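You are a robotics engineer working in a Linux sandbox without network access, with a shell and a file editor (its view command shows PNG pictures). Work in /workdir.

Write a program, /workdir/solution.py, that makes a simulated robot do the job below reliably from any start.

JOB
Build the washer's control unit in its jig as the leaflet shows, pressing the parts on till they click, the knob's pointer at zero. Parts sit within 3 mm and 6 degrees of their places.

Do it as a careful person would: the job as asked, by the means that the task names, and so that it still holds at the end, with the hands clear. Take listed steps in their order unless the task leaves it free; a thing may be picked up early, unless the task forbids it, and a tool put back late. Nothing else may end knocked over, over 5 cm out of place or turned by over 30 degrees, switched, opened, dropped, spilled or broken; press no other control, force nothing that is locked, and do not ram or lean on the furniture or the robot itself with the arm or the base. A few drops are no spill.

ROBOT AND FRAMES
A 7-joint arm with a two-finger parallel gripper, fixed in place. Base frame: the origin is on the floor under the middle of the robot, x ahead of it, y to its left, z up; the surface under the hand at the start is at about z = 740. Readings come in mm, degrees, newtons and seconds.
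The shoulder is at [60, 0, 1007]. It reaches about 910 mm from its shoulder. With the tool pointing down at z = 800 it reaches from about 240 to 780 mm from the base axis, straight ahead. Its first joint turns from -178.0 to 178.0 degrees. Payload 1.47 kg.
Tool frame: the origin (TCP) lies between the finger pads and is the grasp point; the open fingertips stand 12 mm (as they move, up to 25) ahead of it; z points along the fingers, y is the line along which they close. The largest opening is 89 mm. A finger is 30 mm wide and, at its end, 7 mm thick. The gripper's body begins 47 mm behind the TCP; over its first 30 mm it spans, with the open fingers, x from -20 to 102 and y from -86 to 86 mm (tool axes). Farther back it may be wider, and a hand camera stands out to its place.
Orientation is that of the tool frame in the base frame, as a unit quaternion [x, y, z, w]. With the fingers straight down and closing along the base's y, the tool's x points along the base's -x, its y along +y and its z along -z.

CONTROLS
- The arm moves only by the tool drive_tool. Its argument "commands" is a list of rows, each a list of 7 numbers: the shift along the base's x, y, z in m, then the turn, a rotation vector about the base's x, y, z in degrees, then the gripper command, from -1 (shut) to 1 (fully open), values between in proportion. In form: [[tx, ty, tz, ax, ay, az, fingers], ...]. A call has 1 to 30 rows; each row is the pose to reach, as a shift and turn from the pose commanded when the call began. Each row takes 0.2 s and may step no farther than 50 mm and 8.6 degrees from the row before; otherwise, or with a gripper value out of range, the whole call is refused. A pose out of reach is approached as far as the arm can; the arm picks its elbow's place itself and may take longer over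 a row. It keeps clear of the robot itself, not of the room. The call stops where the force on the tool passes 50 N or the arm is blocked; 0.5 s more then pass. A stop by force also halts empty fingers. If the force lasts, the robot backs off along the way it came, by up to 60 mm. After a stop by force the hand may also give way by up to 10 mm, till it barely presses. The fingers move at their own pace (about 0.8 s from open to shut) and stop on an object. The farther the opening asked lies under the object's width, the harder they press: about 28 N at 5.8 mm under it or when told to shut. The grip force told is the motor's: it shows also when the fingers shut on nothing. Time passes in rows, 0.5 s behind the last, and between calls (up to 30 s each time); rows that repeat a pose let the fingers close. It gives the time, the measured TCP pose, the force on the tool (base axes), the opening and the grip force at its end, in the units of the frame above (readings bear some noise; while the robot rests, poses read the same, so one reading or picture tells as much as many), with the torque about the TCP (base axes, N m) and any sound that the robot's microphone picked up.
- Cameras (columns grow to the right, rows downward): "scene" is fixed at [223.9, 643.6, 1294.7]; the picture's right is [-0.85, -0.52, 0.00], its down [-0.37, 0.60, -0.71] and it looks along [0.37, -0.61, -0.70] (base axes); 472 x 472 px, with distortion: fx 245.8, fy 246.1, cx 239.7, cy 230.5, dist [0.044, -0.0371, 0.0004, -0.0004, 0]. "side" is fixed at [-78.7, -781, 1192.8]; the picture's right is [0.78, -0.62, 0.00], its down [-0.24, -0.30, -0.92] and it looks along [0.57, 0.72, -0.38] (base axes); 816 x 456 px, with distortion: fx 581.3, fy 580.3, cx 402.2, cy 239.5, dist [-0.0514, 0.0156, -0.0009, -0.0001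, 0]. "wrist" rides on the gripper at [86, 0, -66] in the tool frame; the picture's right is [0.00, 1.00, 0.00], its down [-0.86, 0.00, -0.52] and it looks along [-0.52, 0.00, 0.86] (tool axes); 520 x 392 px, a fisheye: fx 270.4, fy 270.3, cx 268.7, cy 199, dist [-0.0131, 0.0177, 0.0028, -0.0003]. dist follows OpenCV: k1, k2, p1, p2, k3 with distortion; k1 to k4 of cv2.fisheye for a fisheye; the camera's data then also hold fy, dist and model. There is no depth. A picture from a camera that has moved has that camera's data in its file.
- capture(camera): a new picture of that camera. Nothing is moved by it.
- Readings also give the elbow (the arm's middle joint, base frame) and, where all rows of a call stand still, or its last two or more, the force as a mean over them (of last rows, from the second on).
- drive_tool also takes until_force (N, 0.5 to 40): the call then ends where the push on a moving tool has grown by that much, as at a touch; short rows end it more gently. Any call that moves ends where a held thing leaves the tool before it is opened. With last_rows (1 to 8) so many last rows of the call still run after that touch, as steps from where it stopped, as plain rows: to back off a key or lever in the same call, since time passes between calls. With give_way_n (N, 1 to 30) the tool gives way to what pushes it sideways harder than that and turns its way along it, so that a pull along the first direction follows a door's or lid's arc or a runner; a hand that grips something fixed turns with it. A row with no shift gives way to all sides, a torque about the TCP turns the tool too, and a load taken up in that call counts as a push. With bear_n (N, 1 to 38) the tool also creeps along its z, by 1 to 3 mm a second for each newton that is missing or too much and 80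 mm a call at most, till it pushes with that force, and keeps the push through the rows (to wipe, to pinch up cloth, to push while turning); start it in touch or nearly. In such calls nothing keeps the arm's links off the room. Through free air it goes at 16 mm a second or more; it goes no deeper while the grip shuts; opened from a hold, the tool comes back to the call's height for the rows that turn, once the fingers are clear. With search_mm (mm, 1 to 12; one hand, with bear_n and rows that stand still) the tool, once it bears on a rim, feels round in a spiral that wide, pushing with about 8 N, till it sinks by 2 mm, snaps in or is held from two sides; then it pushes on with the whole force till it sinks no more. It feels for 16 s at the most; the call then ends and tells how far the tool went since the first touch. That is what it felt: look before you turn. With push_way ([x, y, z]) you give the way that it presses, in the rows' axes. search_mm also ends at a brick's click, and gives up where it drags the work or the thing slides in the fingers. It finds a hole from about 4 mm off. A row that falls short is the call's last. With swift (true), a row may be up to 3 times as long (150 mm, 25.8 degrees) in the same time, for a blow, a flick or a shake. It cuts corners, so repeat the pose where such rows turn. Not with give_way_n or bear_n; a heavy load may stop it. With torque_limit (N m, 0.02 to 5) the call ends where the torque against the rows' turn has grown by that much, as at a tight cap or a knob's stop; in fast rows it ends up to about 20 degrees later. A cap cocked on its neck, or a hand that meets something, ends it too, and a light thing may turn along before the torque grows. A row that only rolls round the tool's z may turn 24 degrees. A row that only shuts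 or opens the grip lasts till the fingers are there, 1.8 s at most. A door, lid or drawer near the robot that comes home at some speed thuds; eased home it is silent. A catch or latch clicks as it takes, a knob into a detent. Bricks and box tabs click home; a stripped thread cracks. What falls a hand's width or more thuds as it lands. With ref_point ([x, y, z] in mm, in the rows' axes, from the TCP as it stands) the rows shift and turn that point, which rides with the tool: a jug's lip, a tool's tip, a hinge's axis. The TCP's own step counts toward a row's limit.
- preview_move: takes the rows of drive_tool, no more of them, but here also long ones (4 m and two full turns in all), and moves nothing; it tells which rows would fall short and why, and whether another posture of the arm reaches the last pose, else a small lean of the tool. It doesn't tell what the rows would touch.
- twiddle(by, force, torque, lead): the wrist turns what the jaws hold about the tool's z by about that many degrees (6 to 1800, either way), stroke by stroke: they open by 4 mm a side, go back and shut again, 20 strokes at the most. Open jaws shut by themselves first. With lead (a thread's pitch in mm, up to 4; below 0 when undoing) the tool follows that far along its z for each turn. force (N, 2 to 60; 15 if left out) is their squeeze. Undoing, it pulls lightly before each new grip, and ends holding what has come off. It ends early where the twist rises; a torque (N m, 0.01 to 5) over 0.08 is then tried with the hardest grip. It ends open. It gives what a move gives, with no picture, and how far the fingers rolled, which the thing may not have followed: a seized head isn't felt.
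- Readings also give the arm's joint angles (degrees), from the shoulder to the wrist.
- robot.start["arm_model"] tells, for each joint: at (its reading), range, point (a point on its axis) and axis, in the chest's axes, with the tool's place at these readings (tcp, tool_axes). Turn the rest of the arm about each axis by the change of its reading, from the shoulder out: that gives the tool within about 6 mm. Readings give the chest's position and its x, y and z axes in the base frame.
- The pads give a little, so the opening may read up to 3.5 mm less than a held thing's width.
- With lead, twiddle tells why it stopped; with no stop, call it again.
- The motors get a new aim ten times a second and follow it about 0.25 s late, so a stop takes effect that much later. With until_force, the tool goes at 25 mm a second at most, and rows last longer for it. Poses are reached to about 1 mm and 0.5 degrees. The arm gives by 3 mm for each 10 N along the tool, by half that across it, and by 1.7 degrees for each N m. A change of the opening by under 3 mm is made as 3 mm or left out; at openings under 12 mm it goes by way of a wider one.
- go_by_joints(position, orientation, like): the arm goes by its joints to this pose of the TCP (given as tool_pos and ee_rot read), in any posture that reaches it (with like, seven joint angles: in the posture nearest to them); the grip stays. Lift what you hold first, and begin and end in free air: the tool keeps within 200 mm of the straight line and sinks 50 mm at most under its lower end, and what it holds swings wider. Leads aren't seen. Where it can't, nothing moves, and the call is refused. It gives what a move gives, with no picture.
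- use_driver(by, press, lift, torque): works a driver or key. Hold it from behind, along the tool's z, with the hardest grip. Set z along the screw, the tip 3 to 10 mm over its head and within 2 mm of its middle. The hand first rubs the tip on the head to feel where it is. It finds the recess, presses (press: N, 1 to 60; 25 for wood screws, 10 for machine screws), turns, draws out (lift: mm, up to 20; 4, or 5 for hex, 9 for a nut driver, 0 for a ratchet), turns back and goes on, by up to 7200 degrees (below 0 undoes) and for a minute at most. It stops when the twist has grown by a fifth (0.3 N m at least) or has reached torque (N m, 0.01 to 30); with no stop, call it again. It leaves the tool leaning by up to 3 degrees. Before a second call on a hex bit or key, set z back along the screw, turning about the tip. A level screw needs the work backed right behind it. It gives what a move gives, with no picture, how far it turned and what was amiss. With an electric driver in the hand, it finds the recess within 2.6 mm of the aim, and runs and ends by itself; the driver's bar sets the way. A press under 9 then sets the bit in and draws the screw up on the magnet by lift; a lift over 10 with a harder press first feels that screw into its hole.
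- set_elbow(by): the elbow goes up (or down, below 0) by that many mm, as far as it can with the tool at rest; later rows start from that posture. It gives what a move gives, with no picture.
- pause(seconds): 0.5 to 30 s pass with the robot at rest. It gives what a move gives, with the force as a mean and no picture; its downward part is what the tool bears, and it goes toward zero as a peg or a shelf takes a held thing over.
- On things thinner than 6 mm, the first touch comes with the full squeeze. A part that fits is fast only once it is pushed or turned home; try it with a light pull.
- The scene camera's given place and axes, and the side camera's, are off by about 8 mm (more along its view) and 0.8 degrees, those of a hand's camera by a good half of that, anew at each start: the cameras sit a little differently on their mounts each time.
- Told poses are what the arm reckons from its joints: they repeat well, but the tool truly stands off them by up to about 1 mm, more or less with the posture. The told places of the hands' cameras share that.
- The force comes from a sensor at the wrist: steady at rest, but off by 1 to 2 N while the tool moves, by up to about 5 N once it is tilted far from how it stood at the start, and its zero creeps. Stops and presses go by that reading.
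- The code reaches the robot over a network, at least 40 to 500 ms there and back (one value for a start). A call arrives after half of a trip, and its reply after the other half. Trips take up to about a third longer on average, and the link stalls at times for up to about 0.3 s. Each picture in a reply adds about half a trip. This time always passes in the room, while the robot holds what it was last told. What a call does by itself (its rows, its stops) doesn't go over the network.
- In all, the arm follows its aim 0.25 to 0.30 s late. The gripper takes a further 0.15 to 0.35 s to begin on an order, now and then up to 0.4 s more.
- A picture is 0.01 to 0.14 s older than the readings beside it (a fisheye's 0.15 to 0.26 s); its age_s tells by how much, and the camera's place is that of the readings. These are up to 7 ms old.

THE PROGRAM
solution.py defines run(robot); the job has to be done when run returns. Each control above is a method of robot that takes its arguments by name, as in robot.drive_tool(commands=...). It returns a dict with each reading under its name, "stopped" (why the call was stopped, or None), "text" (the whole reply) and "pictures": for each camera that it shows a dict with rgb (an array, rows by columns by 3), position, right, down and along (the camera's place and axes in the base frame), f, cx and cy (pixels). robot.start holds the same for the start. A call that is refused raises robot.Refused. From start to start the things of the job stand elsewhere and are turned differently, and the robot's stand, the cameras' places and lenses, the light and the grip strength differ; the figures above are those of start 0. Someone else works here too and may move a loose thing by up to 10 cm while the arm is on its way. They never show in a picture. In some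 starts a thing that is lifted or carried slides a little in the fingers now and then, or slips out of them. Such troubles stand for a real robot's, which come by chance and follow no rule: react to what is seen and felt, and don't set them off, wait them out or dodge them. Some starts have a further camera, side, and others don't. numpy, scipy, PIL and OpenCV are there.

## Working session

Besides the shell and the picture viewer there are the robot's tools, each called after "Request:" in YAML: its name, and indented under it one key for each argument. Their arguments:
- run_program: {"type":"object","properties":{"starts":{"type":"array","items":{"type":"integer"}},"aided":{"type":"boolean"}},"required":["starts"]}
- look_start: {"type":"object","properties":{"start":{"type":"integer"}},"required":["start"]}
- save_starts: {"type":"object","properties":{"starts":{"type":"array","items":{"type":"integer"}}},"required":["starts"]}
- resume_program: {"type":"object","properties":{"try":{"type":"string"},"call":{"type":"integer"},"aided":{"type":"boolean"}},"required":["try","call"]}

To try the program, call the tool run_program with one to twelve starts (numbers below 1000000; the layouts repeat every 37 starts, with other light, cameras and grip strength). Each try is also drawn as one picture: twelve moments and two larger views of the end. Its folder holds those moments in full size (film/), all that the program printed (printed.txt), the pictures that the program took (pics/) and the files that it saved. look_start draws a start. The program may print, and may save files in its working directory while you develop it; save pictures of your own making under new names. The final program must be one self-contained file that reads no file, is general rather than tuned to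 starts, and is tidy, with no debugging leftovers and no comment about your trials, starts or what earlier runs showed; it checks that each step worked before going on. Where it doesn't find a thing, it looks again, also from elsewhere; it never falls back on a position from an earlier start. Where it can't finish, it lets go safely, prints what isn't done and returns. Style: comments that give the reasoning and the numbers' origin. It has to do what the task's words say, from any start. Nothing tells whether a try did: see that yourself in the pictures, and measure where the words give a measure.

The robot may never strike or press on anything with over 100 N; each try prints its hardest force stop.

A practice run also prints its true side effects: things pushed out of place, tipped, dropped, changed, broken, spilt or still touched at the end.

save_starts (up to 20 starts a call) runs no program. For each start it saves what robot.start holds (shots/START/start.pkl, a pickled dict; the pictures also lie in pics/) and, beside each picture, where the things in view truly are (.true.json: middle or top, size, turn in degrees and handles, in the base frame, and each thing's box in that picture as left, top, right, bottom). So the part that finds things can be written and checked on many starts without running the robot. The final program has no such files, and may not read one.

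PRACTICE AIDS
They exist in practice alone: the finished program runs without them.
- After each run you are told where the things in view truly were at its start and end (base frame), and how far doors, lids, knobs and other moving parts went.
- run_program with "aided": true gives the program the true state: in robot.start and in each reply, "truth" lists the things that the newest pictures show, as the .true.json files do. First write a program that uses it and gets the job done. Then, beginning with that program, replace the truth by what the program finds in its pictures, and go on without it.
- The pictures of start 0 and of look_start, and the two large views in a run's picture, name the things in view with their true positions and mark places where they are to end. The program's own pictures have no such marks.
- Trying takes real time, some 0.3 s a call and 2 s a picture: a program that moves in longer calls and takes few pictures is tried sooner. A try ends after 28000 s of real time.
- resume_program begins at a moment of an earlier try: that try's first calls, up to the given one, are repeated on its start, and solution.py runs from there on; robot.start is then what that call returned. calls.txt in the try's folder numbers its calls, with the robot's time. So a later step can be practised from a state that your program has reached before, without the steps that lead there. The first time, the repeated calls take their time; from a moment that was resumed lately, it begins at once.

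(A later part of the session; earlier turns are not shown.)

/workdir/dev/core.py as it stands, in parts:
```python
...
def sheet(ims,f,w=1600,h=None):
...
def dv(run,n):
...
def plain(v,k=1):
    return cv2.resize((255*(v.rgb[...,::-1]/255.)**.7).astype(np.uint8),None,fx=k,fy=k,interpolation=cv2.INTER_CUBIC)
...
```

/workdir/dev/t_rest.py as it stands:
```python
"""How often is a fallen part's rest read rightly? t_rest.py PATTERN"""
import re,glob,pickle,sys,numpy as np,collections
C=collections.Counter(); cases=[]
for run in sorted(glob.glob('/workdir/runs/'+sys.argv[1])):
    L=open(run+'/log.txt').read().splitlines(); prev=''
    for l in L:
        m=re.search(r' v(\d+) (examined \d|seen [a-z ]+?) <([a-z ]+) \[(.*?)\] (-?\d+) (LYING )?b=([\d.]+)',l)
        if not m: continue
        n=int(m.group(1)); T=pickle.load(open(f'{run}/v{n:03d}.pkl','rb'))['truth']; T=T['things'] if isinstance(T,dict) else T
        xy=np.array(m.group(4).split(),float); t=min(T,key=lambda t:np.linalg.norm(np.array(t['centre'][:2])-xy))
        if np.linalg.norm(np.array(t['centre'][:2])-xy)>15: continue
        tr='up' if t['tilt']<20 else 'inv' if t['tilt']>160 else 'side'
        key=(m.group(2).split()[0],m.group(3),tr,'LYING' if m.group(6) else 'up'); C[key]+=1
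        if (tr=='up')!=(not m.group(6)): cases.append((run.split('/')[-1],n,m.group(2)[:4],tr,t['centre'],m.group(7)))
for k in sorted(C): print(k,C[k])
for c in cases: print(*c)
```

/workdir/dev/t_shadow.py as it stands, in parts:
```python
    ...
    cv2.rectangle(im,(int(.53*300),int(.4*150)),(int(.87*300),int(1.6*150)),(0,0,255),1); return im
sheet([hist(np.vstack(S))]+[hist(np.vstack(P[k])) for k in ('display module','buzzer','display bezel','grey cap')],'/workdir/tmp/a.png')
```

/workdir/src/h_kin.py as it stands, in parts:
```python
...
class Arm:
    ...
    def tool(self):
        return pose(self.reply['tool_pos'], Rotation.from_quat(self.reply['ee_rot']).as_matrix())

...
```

```bash
cd /workdir && timeout 200 python3 dev/t_rest.py '030*'; timeout 100 python3 dev/ev.py '030_*'; cat dev/core.py; cat dev/debug.py
```

```text
('examined', 'buzzer', 'inv', 'LYING') 3
('examined', 'buzzer', 'side', 'LYING') 20
('examined', 'buzzer', 'up', 'up') 13
('examined', 'capacitor', 'side', 'LYING') 23
('examined', 'capacitor', 'up', 'up') 5
('examined', 'display module', 'inv', 'LYING') 1
('examined', 'display module', 'side', 'LYING') 3
('examined', 'display module', 'up', 'up') 5
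('examined', 'grey cap', 'side', 'LYING') 4
('examined', 'grey cap', 'up', 'up') 6
('examined', 'programme knob', 'inv', 'LYING') 8
('examined', 'programme knob', 'side', 'LYING') 6
('examined', 'programme knob', 'up', 'up') 5
('examined', 'red cap', 'inv', 'LYING') 2
('examined', 'red cap', 'side', 'LYING') 8
('examined', 'red cap', 'side', 'up') 1
('examined', 'red cap', 'up', 'up') 10
('examined', 'relay', 'inv', 'LYING') 1
('examined', 'relay', 'side', 'LYING') 2
('examined', 'relay', 'up', 'up') 5
('seen', 'buzzer', 'inv', 'LYING') 3
('seen', 'buzzer', 'side', 'LYING') 20
('seen', 'buzzer', 'up', 'up') 21
('seen', 'capacitor', 'side', 'LYING') 3
('seen', 'capacitor', 'up', 'up') 11
('seen', 'display module', 'inv', 'LYING') 1
('seen', 'display module', 'side', 'LYING') 3
('seen', 'display module', 'up', 'up') 10
('seen', 'grey cap', 'side', 'LYING') 4
('seen', 'grey cap', 'side', 'up') 1
('seen', 'grey cap', 'up', 'up') 12
('seen', 'programme knob', 'inv', 'LYING') 10
('seen', 'programme knob', 'side', 'LYING') 6
('seen', 'programme knob', 'up', 'up') 11
('seen', 'red cap', 'inv', 'LYING') 2
('seen', 'red cap', 'side', 'LYING') 10
('seen', 'red cap', 'up', 'up') 19
('seen', 'relay', 'inv', 'LYING') 1
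('seen', 'relay', 'side', 'LYING') 2
('seen', 'relay', 'up', 'up') 10
030_start10 63 exam side [488.0, -174.0, 747.0] 0.49
030_start9 70 seen side [585.0, -130.0, 747.0] 0.46
## 030_start0 1303.0 c714 v158 laid [-0.33 -0.62 -0.1 ] (-0.10 0.30 1.50) 
   buzzer |  130.2 c77 v20 looked round (<buzzer [ 303.7 -279.3] 0 b=0.46>)
   buzzer |  170.3 c97 !! stopped in row 5: the held thing left the tool; the commanded pose is now the measured one [] 0.0
   buzzer |  170.3 c97 v25 DROPPED
   buzzer |  183.1 c105 v27 looked round (<buzzer [ 338.5 -287.2] -172 LYING b=0.36>)
   grey cap |  212.1 c121 v30 looked round (<grey cap [ 582.4 -116.9] 0 b=0.62> <grey cap [556.8 -43.7] 0 b=0.57> <grey cap [566.9 54.5] 0 b=0.64>)
   capacitor |  286.5 c163 v39 looked round (<capacitor [ 521. -231.8] 33 LYING b=0.39>)
   programme |  408.9 c230 v53 looked round (<programme knob [ 511.1 -252.2] 179 LYING b=0.41>)
   red cap |  588.9 c323 v72 looked round (<red cap [ 529.2 -194.1] 0 b=0.56>)
## 030_start10 1335.7 c726 v175 laid [ 0.25 -0.84  0.1 ] (0.10 0.20 -0.20) 
   relay |  137.3 c79 v20 looked round (<relay [ 410.9 -358.3] 90 b=0.57> <relay [ 353.7 -209.2] 144 b=0.86> <relay [ 518.2 -223. ] -8 b=0.60>)
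   buzzer |  217.1 c121 v29 looked round (<buzzer [ 406. -238.4] -132 LYING b=0.45>)
   buzzer |  254.6 c141 !! stopped in row 4: the held thing left the tool; the commanded pose is now the measured one [] 0.0
   buzzer |  254.6 c141 v34 DROPPED
   buzzer |  265.5 c149 v36 looked round ()
   display m |  300.5 c166 v39 looked round (<display module [ 443.8 -427.5] -16 b=0.65>)
   display m |  340.4 c187 !! stopped in row 13: the held thing left the tool; the commanded pose is now the measured one [] 0.0
   display m |  340.4 c187 v45 DROPPED
## 030_start12 1581.4 c912 v243 laid [ 0.52 -0.26  0.1 ] (0.10 -0.50 0.90) 
   capacitor |  137.7 c78 v20 looked round (<capacitor [411.4 195.3] 90 LYING b=0.37>)
   capacitor |  156.1 c90 v24 refitted <capacitor [410.4 196.1] 86 LYING b=0.48> 0.48
   capacitor |  156.1 c90 v24 NOTE no plan <capacitor [410.4 196.1] 86 LYING b=0.48>
   capacitor |  166.8 c97 v26 looked round (<capacitor [410.9 194.6] 86 LYING b=0.31>)
   capacitor |  185.6 c109 v30 NOTE no plan <capacitor [411.1 196.2] 88 LYING b=0.53>
   capacitor |  194.8 c116 v32 looked round (<capacitor [411.1 195.3] 90 LYING b=0.37>)
   capacitor |  213.1 c128 v36 NOTE no plan <capacitor [410.8 195.9] 86 LYING b=0.53>
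   capacitor |  222.3 c135 v38 looked round (<capacitor [419.1 206.2] -178 LYING b=0.31>)
## 030_start3 1434.6 c782 v168 laid [ 0.63 -0.32 -0.3 ] (-0.40 0.30 0.90) 
   capacitor |  131.8 c79 v20 looked round (<capacitor [671.2 152.9] 0 b=0.53>)
   programme |  205.4 c120 v29 looked round (<programme knob [430.9 108.9] 7 LYING b=0.44>)
   red cap |  377.5 c212 v48 looked round (<red cap [672.4 263. ] 0 b=0.52>)
   relay |  547.1 c303 v67 looked round (<relay [530.2 -98.6] 34 b=0.61> <relay [612. -78.2] 135 b=0.77> <relay [461.4 264. ] -41 LYING b=0.77>)
   buzzer |  716.6 c396 v86 looked round (<buzzer [ 506.5 -189.5] -63 LYING b=0.29>)
   display m |  898.4 c488 v105 looked round (<display module [665.2 109.2] 123 LYING b=0.50>)
   grey cap | 1057.8 c577 v124 looked round (<grey cap [369.4 -36.3] 0 b=0.50> <grey cap [ 741.5 -165.2] 0 b=0.56> <grey cap [687.2 204.2] 0 b=0.56>)
   red cap | 1129.7 c618 v133 looked round (<red cap [503.2 319.5] -63 LYING b=0.73>)
## 030_start8 1412.2 c714 v153 laid [ 0.27  0.1  -0.1 ] (-0.40 0.20 0.00) 
   buzzer |  141.3 c78 v20 looked round (<buzzer [ 445.8 -136.9] -24 LYING b=0.41>)
   grey cap |  318.7 c169 v39 looked round (<grey cap [ 337.7 -439.3] 0 b=0.57> <grey cap [595.8 -17.9] 0 b=0.52> <grey cap [561.9 89.5] 0 b=0.60>)
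   capacitor |  398.9 c211 v48 looked round (<capacitor [ 528.7 -325.4] 0 b=0.36>)
   programme |  568.9 c291 v63 looked round (<programme knob [ 627.1 -200.3] 29 b=0.55>)
   red cap |  653.5 c334 v72 looked round (<red cap [ 410.6 -377.9] -63 LYING b=0.71>)
   relay |  842.8 c424 v91 looked round (<relay [322.7 128.3] 73 b=0.66> <relay [ 393. -398.5] 96 b=0.74> <relay [613.1 50.9] 26 b=0.60>)
   buzzer |  923.4 c466 v100 looked round (<buzzer [ 583.7 -139.5] -146 LYING b=0.33>)
   display m | 1104.6 c557 v119 looked round (<display module [536.2 -97.4] 16 b=0.62>)
## 030_start9 1314.9 c680 v151 looked round (<capacitor [537.3 -48.8] 0 b=
   buzzer |  140.6 c78 v20 looked round (<buzzer [ 485.3 -220.6] -55 LYING b=0.36>)
   buzzer |  275.8 c148 !! stopped in row 18: the held thing left the tool; the commanded pose is now the measured one [] 0.0
   buzzer |  275.8 c148 v36 DROPPED
   buzzer |  287.8 c156 v38 looked round (<buzzer [ 479.4 -286.3] 0 b=0.48>)
   display m |  321.6 c173 v41 looked round (<display module [ 411. -153.4] -54 LYING b=0.68>)
   grey cap |  506.1 c264 v60 looked round (<grey cap [ 464.7 -170.3] 0 b=0.60> <grey cap [536.2 -98.3] 0 b=0.58> <grey cap [579.2 -52.2] 0 b=0.52>)
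   red cap |  695.9 c360 v80 looked round (<red cap [ 497.8 -343.5] 0 b=0.47>)
   red cap |  782.9 c405 !! stopped in row 19: the held thing left the tool; the commanded pose is now the measured one [] 0.0
import glob,pickle,sys,os,json,time
for _f in sorted(glob.glob('/workdir/src/[a-y]_*.py')): exec(compile(open(_f).read(),_f,'exec'))
np.set_printoptions(precision=2,suppress=True,linewidth=170)
_View=View
class View(_View):
    """Also takes the old logs' mounts, which were errors on the told pose."""
    def __init__(s,pic,tool,w,mount):
        s.told=pose(pic['position'],Rotation.from_matrix(np.stack([pic[n] for n in ('right','down','along')],1)).as_matrix()); s.tool=tool
        _View.__init__(s,pic,tool,w,mount)
    def remount(s,m): _View.remount(s,m if np.linalg.norm(m[:3,3])>60 else inverse(s.tool)@s.told@m)
def loadview(f,mount=np.eye(4)):
    d=pickle.load(open(f,'rb'))
    return View(d['pic'],pose(d['tool_pos'],Rotation.from_quat(d['ee_rot']).as_matrix()),d['w'],mount)
def draw(v,es,frames,k=4,pad=15,full=False):
    px=np.vstack([e.pixels for e in es if len(e.pixels)])
    lo=np.maximum(px.min(0).astype(int)-pad,0); hi=np.minimum(px.max(0).astype(int)+pad,v.rgb.shape[1::-1])
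    if full: lo=np.zeros(2,int); hi=np.array(v.rgb.shape[1::-1])
    im=(255*(v.rgb[lo[1]:hi[1],lo[0]:hi[0],::-1]/255.)**.65).astype(np.uint8)
    im=cv2.resize(im,None,fx=k,fy=k,interpolation=cv2.INTER_CUBIC)
    for e,f in zip(es,frames):
        if not len(e.points): continue
        for p,s in zip(v.project(apply(f,e.points)),e.support(f)):
            q=((p-lo+.5)*k-.5).round().astype(int); cv2.circle(im,tuple(q.tolist()),1,(0,int(255*s),int(255*(1-s))),-1)
    return im
def sheet(ims,f,w=1600,h=None):
    if h: ims=[cv2.resize(i,(max(1,int(i.shape[1]*h/i.shape[0])),h),interpolation=cv2.INTER_AREA) for i in ims]
    rows=[[]]
    for i in ims:
        if rows[-1] and sum(j.shape[1] for j in rows[-1])+i.shape[1]>w: rows.append([])
        rows[-1].append(i)
    W=max(sum(j.shape[1] for j in r) for r in rows); out=[]
    for r in rows:
        H=max(j.shape[0] for j in r); a=np.zeros((H,W,3),np.uint8); x=0
        for j in r: a[:j.shape[0],x:x+j.shape[1]]=j; x+=j.shape[1]
        out.append(a)
    cv2.imwrite(f,np.vstack(out))
def survey(s,mount=np.eye(4)):
    f=sorted(glob.glob(f'/workdir/runs/*_start{s}/survey.pkl'))[0]
    return [View(d['pic'],pose(d['tool_pos'],Rotation.from_quat(d['ee_rot']).as_matrix()),d['w'],mount) for d in pickle.load(open(f,'rb'))]
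def truth(s):
    T=[]
    for f in sorted(glob.glob(f'/workdir/shots/{s}/pics/*.true.json')):
        for t in json.load(open(f))['things']:
            if not any(u['name']==t['name'] and u['centre']==t['centre'] for u in T): T.append(t)
    return T
KINDS={k.name:k for k in SMALL_KINDS+(HOUSING,BOARD,FASCIA,JIG)}
def dv(run,n):
    d=pickle.load(open(f'/workdir/runs/{run}/v{n:03d}.pkl','rb')); v=View(d['pic'],d['tool'],d['w'],d['mount']); v.d=d
    v.unit=[Thing(KINDS[a],b) for a,b in d['unit']]; v.things=[Thing(KINDS[a],b) for a,b in d['things']]
    v.held=d['held'] and Thing(KINDS[d['held'][0]],d['tool']@d['held'][1])
    v.bench=Bench(d['level']); v.bench.mat=d['mat']; v.bench.edge=np.array([[1,0,-3e3]])
    if d['mat'] is not None: v.bench.balance(v)
    for i in d.get('done',[]):
        k,o,x,z=STEPS[i]
        if not k.long:
            t=[t for t in v.unit if t.kind is o][0]; t.shape=t.shape.joined(k.shape,x,z)
    v.bench.jig=v.unit[0].frame if v.unit else None; v.bench.leaflet=d.get('leaflet'); v.bench.things=v.things
    if d.get('edge') is not None: v.bench.edge=d['edge'] if d['edge'].ndim==2 else ConvexHull(d['edge'][:,0]).equations
    v.covers=lambda but:[(t.shape,t.frame) for t in v.unit+[v.held] if t and t is not but]
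    return v
def plain(v,k=1):
    return cv2.resize((255*(v.rgb[...,::-1]/255.)**.7).astype(np.uint8),None,fx=k,fy=k,interpolation=cv2.INTER_CUBIC)
def crop(v,p,r=35,k=6):
    c=v.project(np.array(p,float)).round().astype(int); im=cv2.copyMakeBorder(plain(v),r,r,r,r,0)
    return cv2.resize(im[c[1]:c[1]+2*r,c[0]:c[0]+2*r],None,fx=k,fy=k,interpolation=cv2.INTER_CUBIC)
def angle_between(a, b): return float(np.degrees(np.arccos(np.clip(np.dot(a, b), -1, 1))))


# ---- development only
import pickle as _pk, time as _time
np.set_printoptions(precision=2, suppress=True, linewidth=200)
_LOG = open('log.txt', 'w'); _VIEWS = []
def _fmt(w):
    if isinstance(w, (float, np.floating)): return f'{w:.2f}'
    if isinstance(w, Thing): return f'<{w.kind.name} {w.frame[:2,3].round(1)} {yaw_of(w.frame @ spin(y=0 if w.upright else -90)):.0f} {"" if w.upright else "LYING "}b={w.belief:.2f}>'
    if isinstance(w, Grasp): return f'<{w.use} yaw {heading(w.tool[:3,1])-90:.0f} lean {np.degrees(np.arcsin(w.tool[2,0])):.0f}/{np.degrees(np.arcsin(w.tool[2,1])):.0f}>'
    if isinstance(w, np.ndarray) and w.shape == (4, 4): return f'[{w[:3,3].round(1)}]'
    if isinstance(w, (tuple, list)): return '(' + ' '.join(_fmt(x) for x in w) + ')'
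    return str(w)
def _say(self, *words):
    print(f'{self.arm.reply["clock"]:6.1f} c{self.arm.calls} v{len(_VIEWS)-1}', *map(_fmt, words), file=_LOG, flush=True)
Builder.say = _say
Arm.calls = 0
_note, _look, _build, _run = Arm.note, Arm.look, Builder.build, run
_T0 = _time.time()
def _n(self, reply):
    self.calls += 1
    if _time.process_time() > 400 or _time.time() - _T0 > 2400:
        print('WATCHDOG', _time.process_time(), _time.time() - _T0, file=_LOG, flush=True); raise SystemExit('watchdog')
    heard = [l for l in reply['text'].splitlines() if l.startswith('heard') and 'snap' not in l]
    if heard or reply['stopped'] and 'changed by as much' not in reply['stopped']:
        print(f'{reply["clock"]:6.1f} c{self.calls} !!', reply['stopped'], heard, reply['grip_width'], file=_LOG, flush=True)
    return _note(self, reply)
def _l(self):
    self.calls += 1
    reply = self.robot.capture(camera='wrist'); picture = reply['pictures']['wrist']
    b = _B[0]
    if b.held and reply.get('truth'):
        c = b.carried(); mid = apply(c.frame, (-9.5 if c.kind is HOUSING else 0, 0, c.kind.size[2] / 2))
        T = reply['truth']; T = T['things'] if isinstance(T, dict) else T
        t = min(T, key=lambda t: np.linalg.norm(np.array(t['centre']) - mid)) if T else None
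        if t and np.linalg.norm(np.array(t['centre']) - mid) < 30:
            b.say('   truth in tool', t['name'], (np.array(t['centre']) - mid) @ self.tool[:3, :3], wrap(t.get('yaw', 0) - yaw_of(c.frame), c.kind.period or 1), t.get('tilt'))
    _VIEWS.append(dict(pic=picture, tool=self.tool, w=self.opening, mount=self.mount, level=b.bench.level, mat=b.bench.mat, truth=reply.get('truth'), leaflet=b.bench.leaflet, edge=b.bench.edge, done=list(_DONE),
                       held=b.held and (b.held.kind.name, b.held.frame.copy()), unit=[(t.kind.name, t.frame.copy()) for t in b.unit.values()],
                       things=[(t.kind.name, t.frame.copy()) for t in b.bench.things]))
    _pk.dump(_VIEWS[-1], open(f'v{len(_VIEWS)-1:03d}.pkl', 'wb'))
    return View(picture, self.tool, self.opening, self.mount)
def _b(self, step):
    self.say('=====', step[0].name, step[2])
    _build(self, step); _DONE.append(STEPS.index(step))
_DONE = []
_B = []
_init = Builder.__init__
def _i(self, robot):
    _init(self, robot); _B.append(self)
Arm.note, Arm.look, Builder.build, Builder.__init__ = _n, _l, _b, _i
def run(robot):
    _go = robot.go_by_joints
    def go(**k):
        try: return _go(**k)
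        except robot.Refused as e:
            _B[0].say('!! REFUSED', e, np.array(k['position']), np.array(k['like']), _B[0].arm.joints); raise
    robot.go_by_joints = go
    t = _time.time()
    _run(robot)
    _B[0].say('END', _time.time() - t, _time.process_time())
try:
    import resource as _res
    _res.setrlimit(_res.RLIMIT_CPU, (520, 530))
except Exception as _e:
    print('no rlimit', _e, file=_LOG)
```

```bash
cd /workdir && for r in runs/030_*; do echo "## $r"; grep -E '!!|NOTE|DROPPED|descent' $r/log.txt | cut -c1-150; done | head -120
```

```text
## runs/030_start0
 170.3 c97 !! stopped in row 5: the held thing left the tool; the commanded pose is now the measured one [] 0.0
 170.3 c97 v25 DROPPED
1028.8 c560 !! stopped in row 17: the held thing left the tool; the commanded pose is now the measured one [] 0.0
1028.8 c560 v124 DROPPED
## runs/030_start10
 254.6 c141 !! stopped in row 4: the held thing left the tool; the commanded pose is now the measured one [] 0.0
 254.6 c141 v34 DROPPED
 340.4 c187 !! stopped in row 13: the held thing left the tool; the commanded pose is now the measured one [] 0.0
 340.4 c187 v45 DROPPED
 499.5 c276 !! stopped in row 17: the held thing left the tool; the commanded pose is now the measured one [] 0.0
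 499.5 c276 v65 DROPPED
 705.3 c397 v95 !! REFUSED it found no way there; nothing moved [ 185.64 -307.34  980.43] [-67.86 -39.63   0.   153.01   0.27  52.63  -0.98] [-33.8  -
 811.4 c464 v117 NOTE no buzzer was found
1171.5 c640 !! stopped in row 7: the held thing left the tool; the commanded pose is now the measured one [] 0.0
1171.5 c640 v155 DROPPED
## runs/030_start12
 156.1 c90 v24 NOTE no plan <capacitor [410.4 196.1] 86 LYING b=0.48>
 185.6 c109 v30 NOTE no plan <capacitor [411.1 196.2] 88 LYING b=0.53>
 213.1 c128 v36 NOTE no plan <capacitor [410.8 195.9] 86 LYING b=0.53>
 240.8 c147 v42 NOTE no plan <capacitor [422.1 201.8] -177 LYING b=0.40>
 268.3 c166 v48 NOTE no plan <capacitor [410.4 196. ] 86 LYING b=0.47>
 295.8 c185 v54 NOTE no plan <capacitor [411.2 196.3] 89 LYING b=0.49>
 323.6 c204 v60 NOTE no plan <capacitor [411.9 210.9] -93 LYING b=0.53>
 351.1 c223 v66 NOTE no plan <capacitor [410.9 196.1] 87 LYING b=0.46>
 378.6 c242 v72 NOTE no plan <capacitor [410.7 196.3] 89 LYING b=0.50>
 406.1 c261 v78 NOTE no plan <capacitor [410.5 196.2] 88 LYING b=0.47>
 433.4 c280 v84 NOTE no plan <capacitor [411.  196.3] 87 LYING b=0.53>
 460.9 c299 v90 NOTE no plan <capacitor [411.  195.9] 88 LYING b=0.49>
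 488.3 c318 v96 NOTE no plan <capacitor [410.5 196.2] 87 LYING b=0.54>
 515.9 c337 v102 NOTE no plan <capacitor [410.9 196.2] 87 LYING b=0.50>
 543.5 c356 v108 NOTE no plan <capacitor [410.7 196. ] 88 LYING b=0.59>
 571.0 c375 v114 NOTE no plan <capacitor [410.4 195.9] 87 LYING b=0.50>
 598.5 c394 v120 NOTE no plan <capacitor [410.3 195.9] 87 LYING b=0.53>
 626.2 c413 v126 NOTE no plan <capacitor [410.7 195.8] 87 LYING b=0.55>
 653.5 c432 v132 NOTE no plan <capacitor [410.7 196. ] 87 LYING b=0.47>
 681.2 c451 v138 NOTE no plan <capacitor [410.8 196.5] 89 LYING b=0.49>
 690.4 c458 v140 NOTE the capacitor could not be picked up
 762.1 c492 v148 descent stopped [-1.38 -2.62 -5.31]
 801.6 c512 v153 descent stopped [-1.23 -2.97 -5.31]
 842.8 c532 v158 descent stopped [-1.68 -2.74 -5.41]
 883.0 c552 v163 descent stopped [-1.88 -2.58 -5.41]
 923.4 c572 v168 descent stopped [-1.39 -2.67 -5.11]
 962.8 c592 v173 descent stopped [-1.7  -3.   -5.11]
1236.6 c725 !! None ['heard: thud'] 60.3
1238.0 c726 !! None ['heard: thud'] 60.3
1283.2 c754 !! stopped in row 9: the held thing left the tool; the commanded pose is now the measured one [] 0.0
1283.2 c754 v208 DROPPED
## runs/030_start3
## runs/030_start8
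## runs/030_start9
 275.8 c148 !! stopped in row 18: the held thing left the tool; the commanded pose is now the measured one [] 0.0
 275.8 c148 v36 DROPPED
 782.9 c405 !! stopped in row 19: the held thing left the tool; the commanded pose is now the measured one [] 0.0
 782.9 c405 v91 DROPPED
1302.3 c672 !! stopped in row 23: the held thing left the tool; the commanded pose is now the measured one [] 0.0
1302.3 c672 v149 DROPPED
```

```bash
cd /workdir && cat runs/030_start12/log.txt | grep -v 'truth in' | cut -c1-190 | tail -130 | head -130
```

```text
 488.3 c318 v96 NOTE no plan <capacitor [410.5 196.2] 87 LYING b=0.54>
 497.5 c325 v98 looked round (<capacitor [411.4 195.1] 90 LYING b=0.35>)
 515.9 c337 v102 refitted <capacitor [410.9 196.2] 87 LYING b=0.50> 0.50
 515.9 c337 v102 examined 3 <capacitor [410.9 196.2] 87 LYING b=0.50>
 515.9 c337 v102 NOTE no plan <capacitor [410.9 196.2] 87 LYING b=0.50>
 525.0 c344 v104 looked round (<capacitor [411.9 195. ] 91 LYING b=0.34>)
 543.5 c356 v108 refitted <capacitor [410.7 196. ] 88 LYING b=0.59> 0.59
 543.5 c356 v108 examined 3 <capacitor [410.7 196. ] 88 LYING b=0.59>
 543.5 c356 v108 NOTE no plan <capacitor [410.7 196. ] 88 LYING b=0.59>
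 552.6 c363 v110 looked round (<capacitor [411.1 195.4] 90 LYING b=0.35>)
 571.0 c375 v114 refitted <capacitor [410.4 195.9] 87 LYING b=0.50> 0.50
 571.0 c375 v114 examined 3 <capacitor [410.4 195.9] 87 LYING b=0.50>
 571.0 c375 v114 NOTE no plan <capacitor [410.4 195.9] 87 LYING b=0.50>
 580.2 c382 v116 looked round (<capacitor [411.4 195.2] 90 LYING b=0.37>)
 598.5 c394 v120 refitted <capacitor [410.3 195.9] 87 LYING b=0.53> 0.53
 598.5 c394 v120 examined 3 <capacitor [410.3 195.9] 87 LYING b=0.53>
 598.5 c394 v120 NOTE no plan <capacitor [410.3 195.9] 87 LYING b=0.53>
 607.8 c401 v122 looked round (<capacitor [411.1 195.2] 89 LYING b=0.37>)
 626.2 c413 v126 refitted <capacitor [410.7 195.8] 87 LYING b=0.55> 0.55
 626.2 c413 v126 examined 3 <capacitor [410.7 195.8] 87 LYING b=0.55>
 626.2 c413 v126 NOTE no plan <capacitor [410.7 195.8] 87 LYING b=0.55>
 635.3 c420 v128 looked round (<capacitor [411.1 194.7] 91 LYING b=0.35>)
 653.5 c432 v132 refitted <capacitor [410.7 196. ] 87 LYING b=0.47> 0.47
 653.5 c432 v132 examined 3 <capacitor [410.7 196. ] 87 LYING b=0.47>
 653.5 c432 v132 NOTE no plan <capacitor [410.7 196. ] 87 LYING b=0.47>
 662.8 c439 v134 looked round (<capacitor [410.8 195.6] 90 LYING b=0.34>)
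 681.2 c451 v138 refitted <capacitor [410.8 196.5] 89 LYING b=0.49> 0.49
 681.2 c451 v138 examined 3 <capacitor [410.8 196.5] 89 LYING b=0.49>
 681.2 c451 v138 NOTE no plan <capacitor [410.8 196.5] 89 LYING b=0.49>
 690.4 c458 v140 looked round (<capacitor [411.5 195.3] 92 LYING b=0.38>)
 690.4 c458 v140 NOTE the capacitor could not be picked up
 690.4 c458 v140 ===== programme knob
 695.6 c461 v141 seen programme knob <programme knob [448.9  93.5] -144 b=0.70> (<seat yaw -234 lean 0/0> None)
 703.5 c464 v141 gripped 26.60 27.20 27.90 [-0.43  0.11 -0.48]
 712.7 c468 v141 LET FALL
 720.3 c474 v143 looked round (<programme knob [589.2 148. ] -63 LYING b=0.83>)
 743.3 c486 v147 refitted <programme knob [588.7 148.5] -63 LYING b=0.81> 0.81
 743.3 c486 v147 examined 3 <programme knob [588.7 148.5] -63 LYING b=0.81>
 751.2 c490 v148 seen programme knob <programme knob [589.3 148.9] -63 LYING b=1.59> (<flip yaw -105 lean -28/0> ([[569.9   5.6 753.6]] [[569.9   5.6 753.6]]))
 762.1 c492 v148 descent stopped [-1.38 -2.62 -5.31]
 783.9 c506 v152 refitted <programme knob [588.8 148.2] -63 LYING b=0.81> 0.81
 783.9 c506 v152 examined 3 <programme knob [588.8 148.2] -63 LYING b=0.81>
 793.5 c510 v153 refitted <programme knob [589.2 149. ] -63 LYING b=0.76> 0.76
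 793.5 c510 v153 seen programme knob <programme knob [589.2 149. ] -63 LYING b=0.76> (<flip yaw -105 lean -28/0> ([[569.9   5.6 753.6]] [[569.9   5.6 753.6]]))
 801.6 c512 v153 descent stopped [-1.23 -2.97 -5.31]
 823.9 c526 v157 refitted <programme knob [588.9 148.2] -63 LYING b=0.83> 0.83
 823.9 c526 v157 examined 3 <programme knob [588.9 148.2] -63 LYING b=0.83>
 832.1 c530 v158 seen programme knob <programme knob [589.4 148.8] -63 LYING b=1.60> (<flip yaw -105 lean -28/0> ([[569.9   5.6 753.6]] [[569.9   5.6 753.6]]))
 842.8 c532 v158 descent stopped [-1.68 -2.74 -5.41]
 864.7 c546 v162 refitted <programme knob [588.8 148. ] -63 LYING b=0.82> 0.82
 864.7 c546 v162 examined 3 <programme knob [588.8 148. ] -63 LYING b=0.82>
 874.9 c550 v163 refitted <programme knob [589.  148.5] -63 LYING b=0.84> 0.84
 874.9 c550 v163 seen programme knob <programme knob [589.  148.5] -63 LYING b=0.84> (<flip yaw -105 lean -28/0> ([[569.9   5.6 753.6]] [[569.9   5.6 753.6]]))
 883.0 c552 v163 descent stopped [-1.88 -2.58 -5.41]
 905.4 c566 v167 refitted <programme knob [588.8 148.2] -63 LYING b=0.82> 0.82
 905.4 c566 v167 examined 3 <programme knob [588.8 148.2] -63 LYING b=0.82>
 912.9 c570 v168 seen programme knob <programme knob [589.7 148.1] -63 LYING b=1.28> (<flip yaw -105 lean -28/0> ([[569.9   5.6 753.6]] [[569.9   5.6 753.6]]))
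 923.4 c572 v168 descent stopped [-1.39 -2.67 -5.11]
 945.2 c586 v172 refitted <programme knob [588.8 148.2] -63 LYING b=0.85> 0.85
 945.2 c586 v172 examined 3 <programme knob [588.8 148.2] -63 LYING b=0.85>
 952.5 c590 v173 seen programme knob <programme knob [589.9 148.7] -63 LYING b=1.37> (<flip yaw -105 lean -28/0> ([[569.9   5.6 753.6]] [[569.9   5.6 753.6]]))
 962.8 c592 v173 descent stopped [-1.7  -3.   -5.11]
 984.6 c606 v177 refitted <programme knob [588.6 148.6] -63 LYING b=0.84> 0.84
 984.6 c606 v177 examined 3 <programme knob [588.6 148.6] -63 LYING b=0.84>
 994.3 c610 v178 refitted <programme knob [589.3 148.3] -63 LYING b=0.78> 0.78
 994.3 c610 v178 seen programme knob <programme knob [589.3 148.3] -63 LYING b=0.78> (<flip yaw 75 lean -28/0> ([[569.9   5.6 753.6]] [[569.9   5.6 753.6]]))
1002.7 c613 v179 refitted <programme knob [589.4 148. ] -63 LYING b=0.89> 0.89
1002.7 c613 v179 seen programme knob <programme knob [589.4 148. ] -63 LYING b=0.89> (<flip yaw 75 lean -28/0> ([[569.9   5.6 753.6]] [[569.9   5.6 753.6]]))
1010.8 c616 v179 gripped 25.90 27.20 28.20 [-0.4   0.23 -0.03]
1022.9 c619 v179 laid [ 0.01 -0.02  0.72] (1.30 -1.40 1.70) 25.20
1047.8 c634 v183 examined 3 <programme knob [566.7   5.6] 93 LYING b=0.71>
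1058.8 c638 v184 seen programme knob <programme knob [566.9   5.4] 93 LYING b=0.65> (<flip yaw -87 lean -28/0> ([[599.5  18.6 740. ]] [[599.5  18.6 740. ]]))
1066.7 c641 v184 gripped 26.30 27.20 27.60 [-0.4  -0.33  0.15]
1078.2 c644 v184 laid [-0.01  0.47  0.44] (0.10 -0.50 1.70) 26.30
1099.5 c659 v188 examined 3 <programme knob [599.4  18.6] -119 b=0.74>
1108.0 c663 v189 seen programme knob <programme knob [599.4  19.1] -118 b=0.75> (<seat yaw -208 lean 0/0> None)
1114.8 c666 v189 gripped 26.60 27.20 28.40 [-0.26 -0.22 -0.38]
1114.8 c667 v190 FETCHED
1125.9 c670 v190 laid [-0.1  -0.42 -0.1 ] (0.50 -0.90 1.70) 26.30
1128.8 c672 v190 ===== red cap
1135.3 c677 v191 seen red cap <red cap [319.8 270.7] 0 b=0.76> (<seat yaw 30 lean 0/0> None)
1141.5 c680 v191 gripped 14.10 14.10 28.10 [ 0.14  0.06 -0.11]
1159.9 c685 v191 LET FALL
1168.2 c691 v193 looked round (<red cap [309.6 259.3] 0 b=0.76>)
1187.3 c703 v197 examined 3 <red cap [309.9 259.1] 0 b=0.70>
1193.1 c707 v198 seen red cap <red cap [310.2 258.6] 0 b=0.73> (<seat yaw 15 lean 0/0> None)
1199.5 c710 v198 gripped 14.10 14.10 27.60 [-0.15  0.12 -0.01]
1199.5 c711 v199 FETCHED
1214.6 c714 v199 laid [-0.61 -0.71 -0.  ] (0.70 -0.80 1.20) 14.10
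1217.4 c716 v199 ===== relay
1223.1 c720 v200 seen relay <relay [463.4  39. ] 140 b=0.89> (<seat yaw -220 lean 0/0> None)
1229.3 c723 v200 gripped 19.20 19 27.70 [ 0.25 -0.35  0.08]
1236.6 c725 !! None ['heard: thud'] 60.3
1238.0 c726 !! None ['heard: thud'] 60.3
1240.3 c727 v200 LET FALL
1248.0 c733 v202 looked round (<relay [361.8  76. ] 13 b=0.61> <relay [759.2  49.1] 115 b=0.76>)
1266.7 c745 v206 examined 3 <relay [362.1  76. ] 14 b=0.79>
1274.0 c749 v207 seen relay <relay [362.   76.9] 14 b=0.77> (<seat yaw -166 lean 0/0> None)
1280.5 c752 v207 gripped 18.90 19 28.00 [-0.14 -0.44  0.18]
1280.5 c753 v208 FETCHED
1283.2 c754 !! stopped in row 9: the held thing left the tool; the commanded pose is now the measured one [] 0.0
1283.2 c754 v208 DROPPED
1293.8 c762 v210 looked round (<relay [759.2  49.1] 115 b=0.01> <relay [392.8  84.6] -12 b=0.66>)
1293.8 c762 v210 ===== buzzer
1312.9 c774 v214 examined 3 <buzzer [603.1 150.4] 3 LYING b=0.43>
1319.4 c778 v215 seen buzzer <buzzer [603.2 151.4] -0 LYING b=0.53> (<shift yaw -90 lean 0/0> ([[571.1 173.7 746.4]] [[571.1 173.7 746.4]]))
1326.0 c781 v215 gripped 14.80 14.70 27.80 [ 0.41 -0.46 -0.09]
1332.7 c783 v215 laid [ 0.14  0.1  -0.4 ] (0.90 -0.90 0.80) 14.80
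1355.1 c798 v219 examined 3 <buzzer [570.9 173.6] -73 LYING b=0.74>
1360.8 c802 v220 seen buzzer <buzzer [570.3 173.3] -70 LYING b=0.67> (<flip yaw -70 lean 62/0> ([[571.3 164.4 742.7]] [[573.4 166.7 740. ]]))
1367.4 c805 v220 gripped 12.90 12.60 27.40 [ 0.21 -0.3  -0.19]
1382.1 c808 v220 laid [ 0.07 -0.18 -0.12] (0.30 -1.40 1.00) 12.90
1403.7 c823 v224 examined 3 <buzzer [569.  163.1] 0 b=0.68>
1410.7 c827 v225 seen buzzer <buzzer [569.1 163.2] 0 b=0.63> (<seat yaw -150 lean 0/0> None)
1417.2 c830 v225 gripped 12.90 12.60 27.80 [-0.12 -0.61  0.14]
1433.0 c835 v225 LET FALL
1440.4 c841 v227 looked round (<buzzer [558.2 148.2] -63 LYING b=0.38>)
1461.4 c853 v231 examined 3 <buzzer [557.2 147.9] -63 LYING b=1.34>
1470.1 c857 v232 seen buzzer <buzzer [557.3 147.6] -63 LYING b=1.81> (<flip yaw -60 lean 62/0> ([[643.6 138.5 751.8]] [[643.8 137.8 746.4]]))
1478.5 c860 v232 gripped 12.90 12.60 27.80 [ 0.19  0.19 -0.07]
1491.2 c863 v232 laid [ 0.04 -0.49 -0.01] (0.50 -0.70 0.60) 12.90
1512.5 c878 v236 examined 3 <buzzer [644.7 132.6] 104 LYING b=0.64>
1522.1 c882 v237 seen buzzer <buzzer [645.2 132.7] 104 LYING b=0.46> (<flip yaw -256 lean 50/0> ([[639.7 142.8 742.7]] [[642. 145. 740.]]))
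1529.1 c885 v237 gripped 12.90 12.60 28.20 [0.19 0.24 0.36]
1537.6 c887 v237 laid [ 0.19 -0.08 -0.01] (0.00 -0.80 0.50) 12.90
1558.2 c902 v241 examined 3 <buzzer [636.7 141.3] 0 b=0.65>
1565.3 c906 v242 seen buzzer <buzzer [636.6 141.9] 0 b=0.66> (<seat yaw -165 lean 0/0> None)
1571.8 c909 v242 gripped 12.90 12.60 27.20 [0.29 0.45 0.44]
1571.8 c910 v243 FETCHED
1581.4 c912 v243 laid [ 0.52 -0.26  0.1 ] (0.10 -0.50 0.90) 12.90
```

```bash
cd /workdir; cat > tmp/a.py <<'E'
exec(open('dev/core.py').read())
ims=[]
for n in (20,22,24,145,147,148,201,202,):
    v=dv('030_start12',n); im=plain(v); cv2.putText(im,str(n),(5,20),0,.7,(0,255,255),2); ims.append(im)
sheet(ims,'tmp/a.png',w=1600)
for n in (24,148,200,201):
    v=dv('030_start12',n); T=v.d['truth']; T=T['things'] if isinstance(T,dict) else T
    print(n,v.tool[:3,3],[(t['name'],t['centre'],t['tilt']) for t in T])
print(v.bench.edge)
E
timeout 100 python3 tmp/a.py; sed -n 720,728p runs/030_start12/calls.txt | cut -c1-400
```

```text
24 [372.1 226.3 855.2] [('unit housing', [58.0, 476.0, 748.0], 0), ('circuit board', [132.0, 559.0, 750.0], 0), ('purple capacitor', [411.0, 204.0, 748.0], 90), ('selector switch', [254.0, 308.0, 751.0], 90), ('display module', [680.0, 147.0, 748.0], 0), ('buzzer', [580.0, 142.0, 748.0], 0), ('relay', [362.0, 76.0, 748.0], 0), ('relay', [760.0, 49.0, 748.0], 0), ('relay', [463.0, 39.0, 748.0], 0), ('fascia', [227.0, 613.0, 753.0], 0), ('display bezel', [541.0, -61.0, 744.0], 0), ('dial ring', [392.0, 172.0, 744.0], 0), ('programme knob', [449.0, 93.0, 752.0], 0), ('red button cap', [319.0, 271.0, 746.0], 0), ('grey button cap', [600.0, 114.0, 746.0], 0), ('grey button cap', [617.0, 69.0, 746.0], 0)]
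148 [621.3 205.1 889.6] [('unit housing', [58.0, 476.0, 748.0], 0), ('circuit board', [132.0, 559.0, 750.0], 0), ('purple capacitor', [411.0, 204.0, 748.0], 90), ('selector switch', [254.0, 308.0, 751.0], 90), ('display module', [680.0, 147.0, 748.0], 0), ('buzzer', [610.0, 152.0, 746.0], 90), ('relay', [362.0, 76.0, 748.0], 0), ('relay', [760.0, 49.0, 748.0], 0), ('relay', [463.0, 39.0, 748.0], 0), ('fascia', [227.0, 613.0, 753.0], 0), ('display bezel', [541.0, -61.0, 744.0], 0), ('dial ring', [392.0, 172.0, 744.0], 0), ('programme knob', [589.0, 148.0, 752.0], 180), ('red button cap', [319.0, 271.0, 746.0], 0), ('grey button cap', [600.0, 114.0, 746.0], 0), ('grey button cap', [617.0, 69.0, 746.0], 0)]
200 [463.1  38.6 889.6] [('unit housing', [58.0, 476.0, 748.0], 0), ('circuit board', [132.0, 559.0, 750.0], 0), ('purple capacitor', [411.0, 204.0, 748.0], 90), ('selector switch', [254.0, 308.0, 751.0], 90), ('display module', [680.0, 147.0, 748.0], 0), ('buzzer', [611.0, 151.0, 746.0], 90), ('relay', [362.0, 76.0, 748.0], 0), ('relay', [760.0, 49.0, 748.0], 0), ('relay', [463.0, 39.0, 748.0], 0), ('fascia', [227.0, 613.0, 753.0], 0), ('display bezel', [541.0, -61.0, 744.0], 0), ('dial ring', [392.0, 172.0, 744.0], 0), ('programme knob', [600.0, 19.0, 752.0], 0), ('red button cap', [309.0, 258.0, 746.0], 0), ('grey button cap', [600.0, 114.0, 746.0], 0), ('grey button cap', [617.0, 69.0, 746.0], 0)]
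201 [382.   63.5 988.8] [('unit housing', [58.0, 476.0, 748.0], 0), ('circuit board', [132.0, 559.0, 750.0], 0), ('purple capacitor', [411.0, 204.0, 748.0], 90), ('selector switch', [254.0, 308.0, 751.0], 90), ('display module', [680.0, 147.0, 748.0], 0), ('buzzer', [611.0, 151.0, 746.0], 90), ('relay', [362.0, 76.0, 748.0], 0), ('relay', [760.0, 49.0, 748.0], 0), ('relay', [539.0, -158.0, 7.0], 90), ('fascia', [227.0, 613.0, 753.0], 0), ('display bezel', [541.0, -61.0, 744.0], 0), ('dial ring', [392.0, 172.0, 744.0], 0), ('programme knob', [600.0, 19.0, 752.0], 0), ('red button cap', [309.0, 258.0, 746.0], 0), ('grey button cap', [600.0, 114.0, 746.0], 0), ('grey button cap', [617.0, 69.0, 746.0], 0)]
[[   -0.71     0.71  -579.83]
 [    0.72    -0.7   -707.06]
 [    0.71    -0.71  -701.45]
 [    1.      -0.   -1015.8 ]
 [    0.73     0.68  -973.47]
 [    0.       1.    -955.8 ]
 [   -0.75    -0.66   262.14]
 [   -0.71    -0.7    290.93]
 [   -0.7     -0.71   291.01]
 [   -0.71    -0.71   291.05]
 [    0.71     0.71  -975.52]
 [    0.66     0.75  -991.8 ]]
720 1223.3 s capture
721 1225.4 s drive_tool
722 1227.8 s drive_tool
723 1229.3 s drive_tool
724 1235.1 s drive_tool
725 1236.6 s drive_tool
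726 1238.0 s drive_tool
727 1240.3 s drive_tool
728 1243.4 s go_by_joints
```

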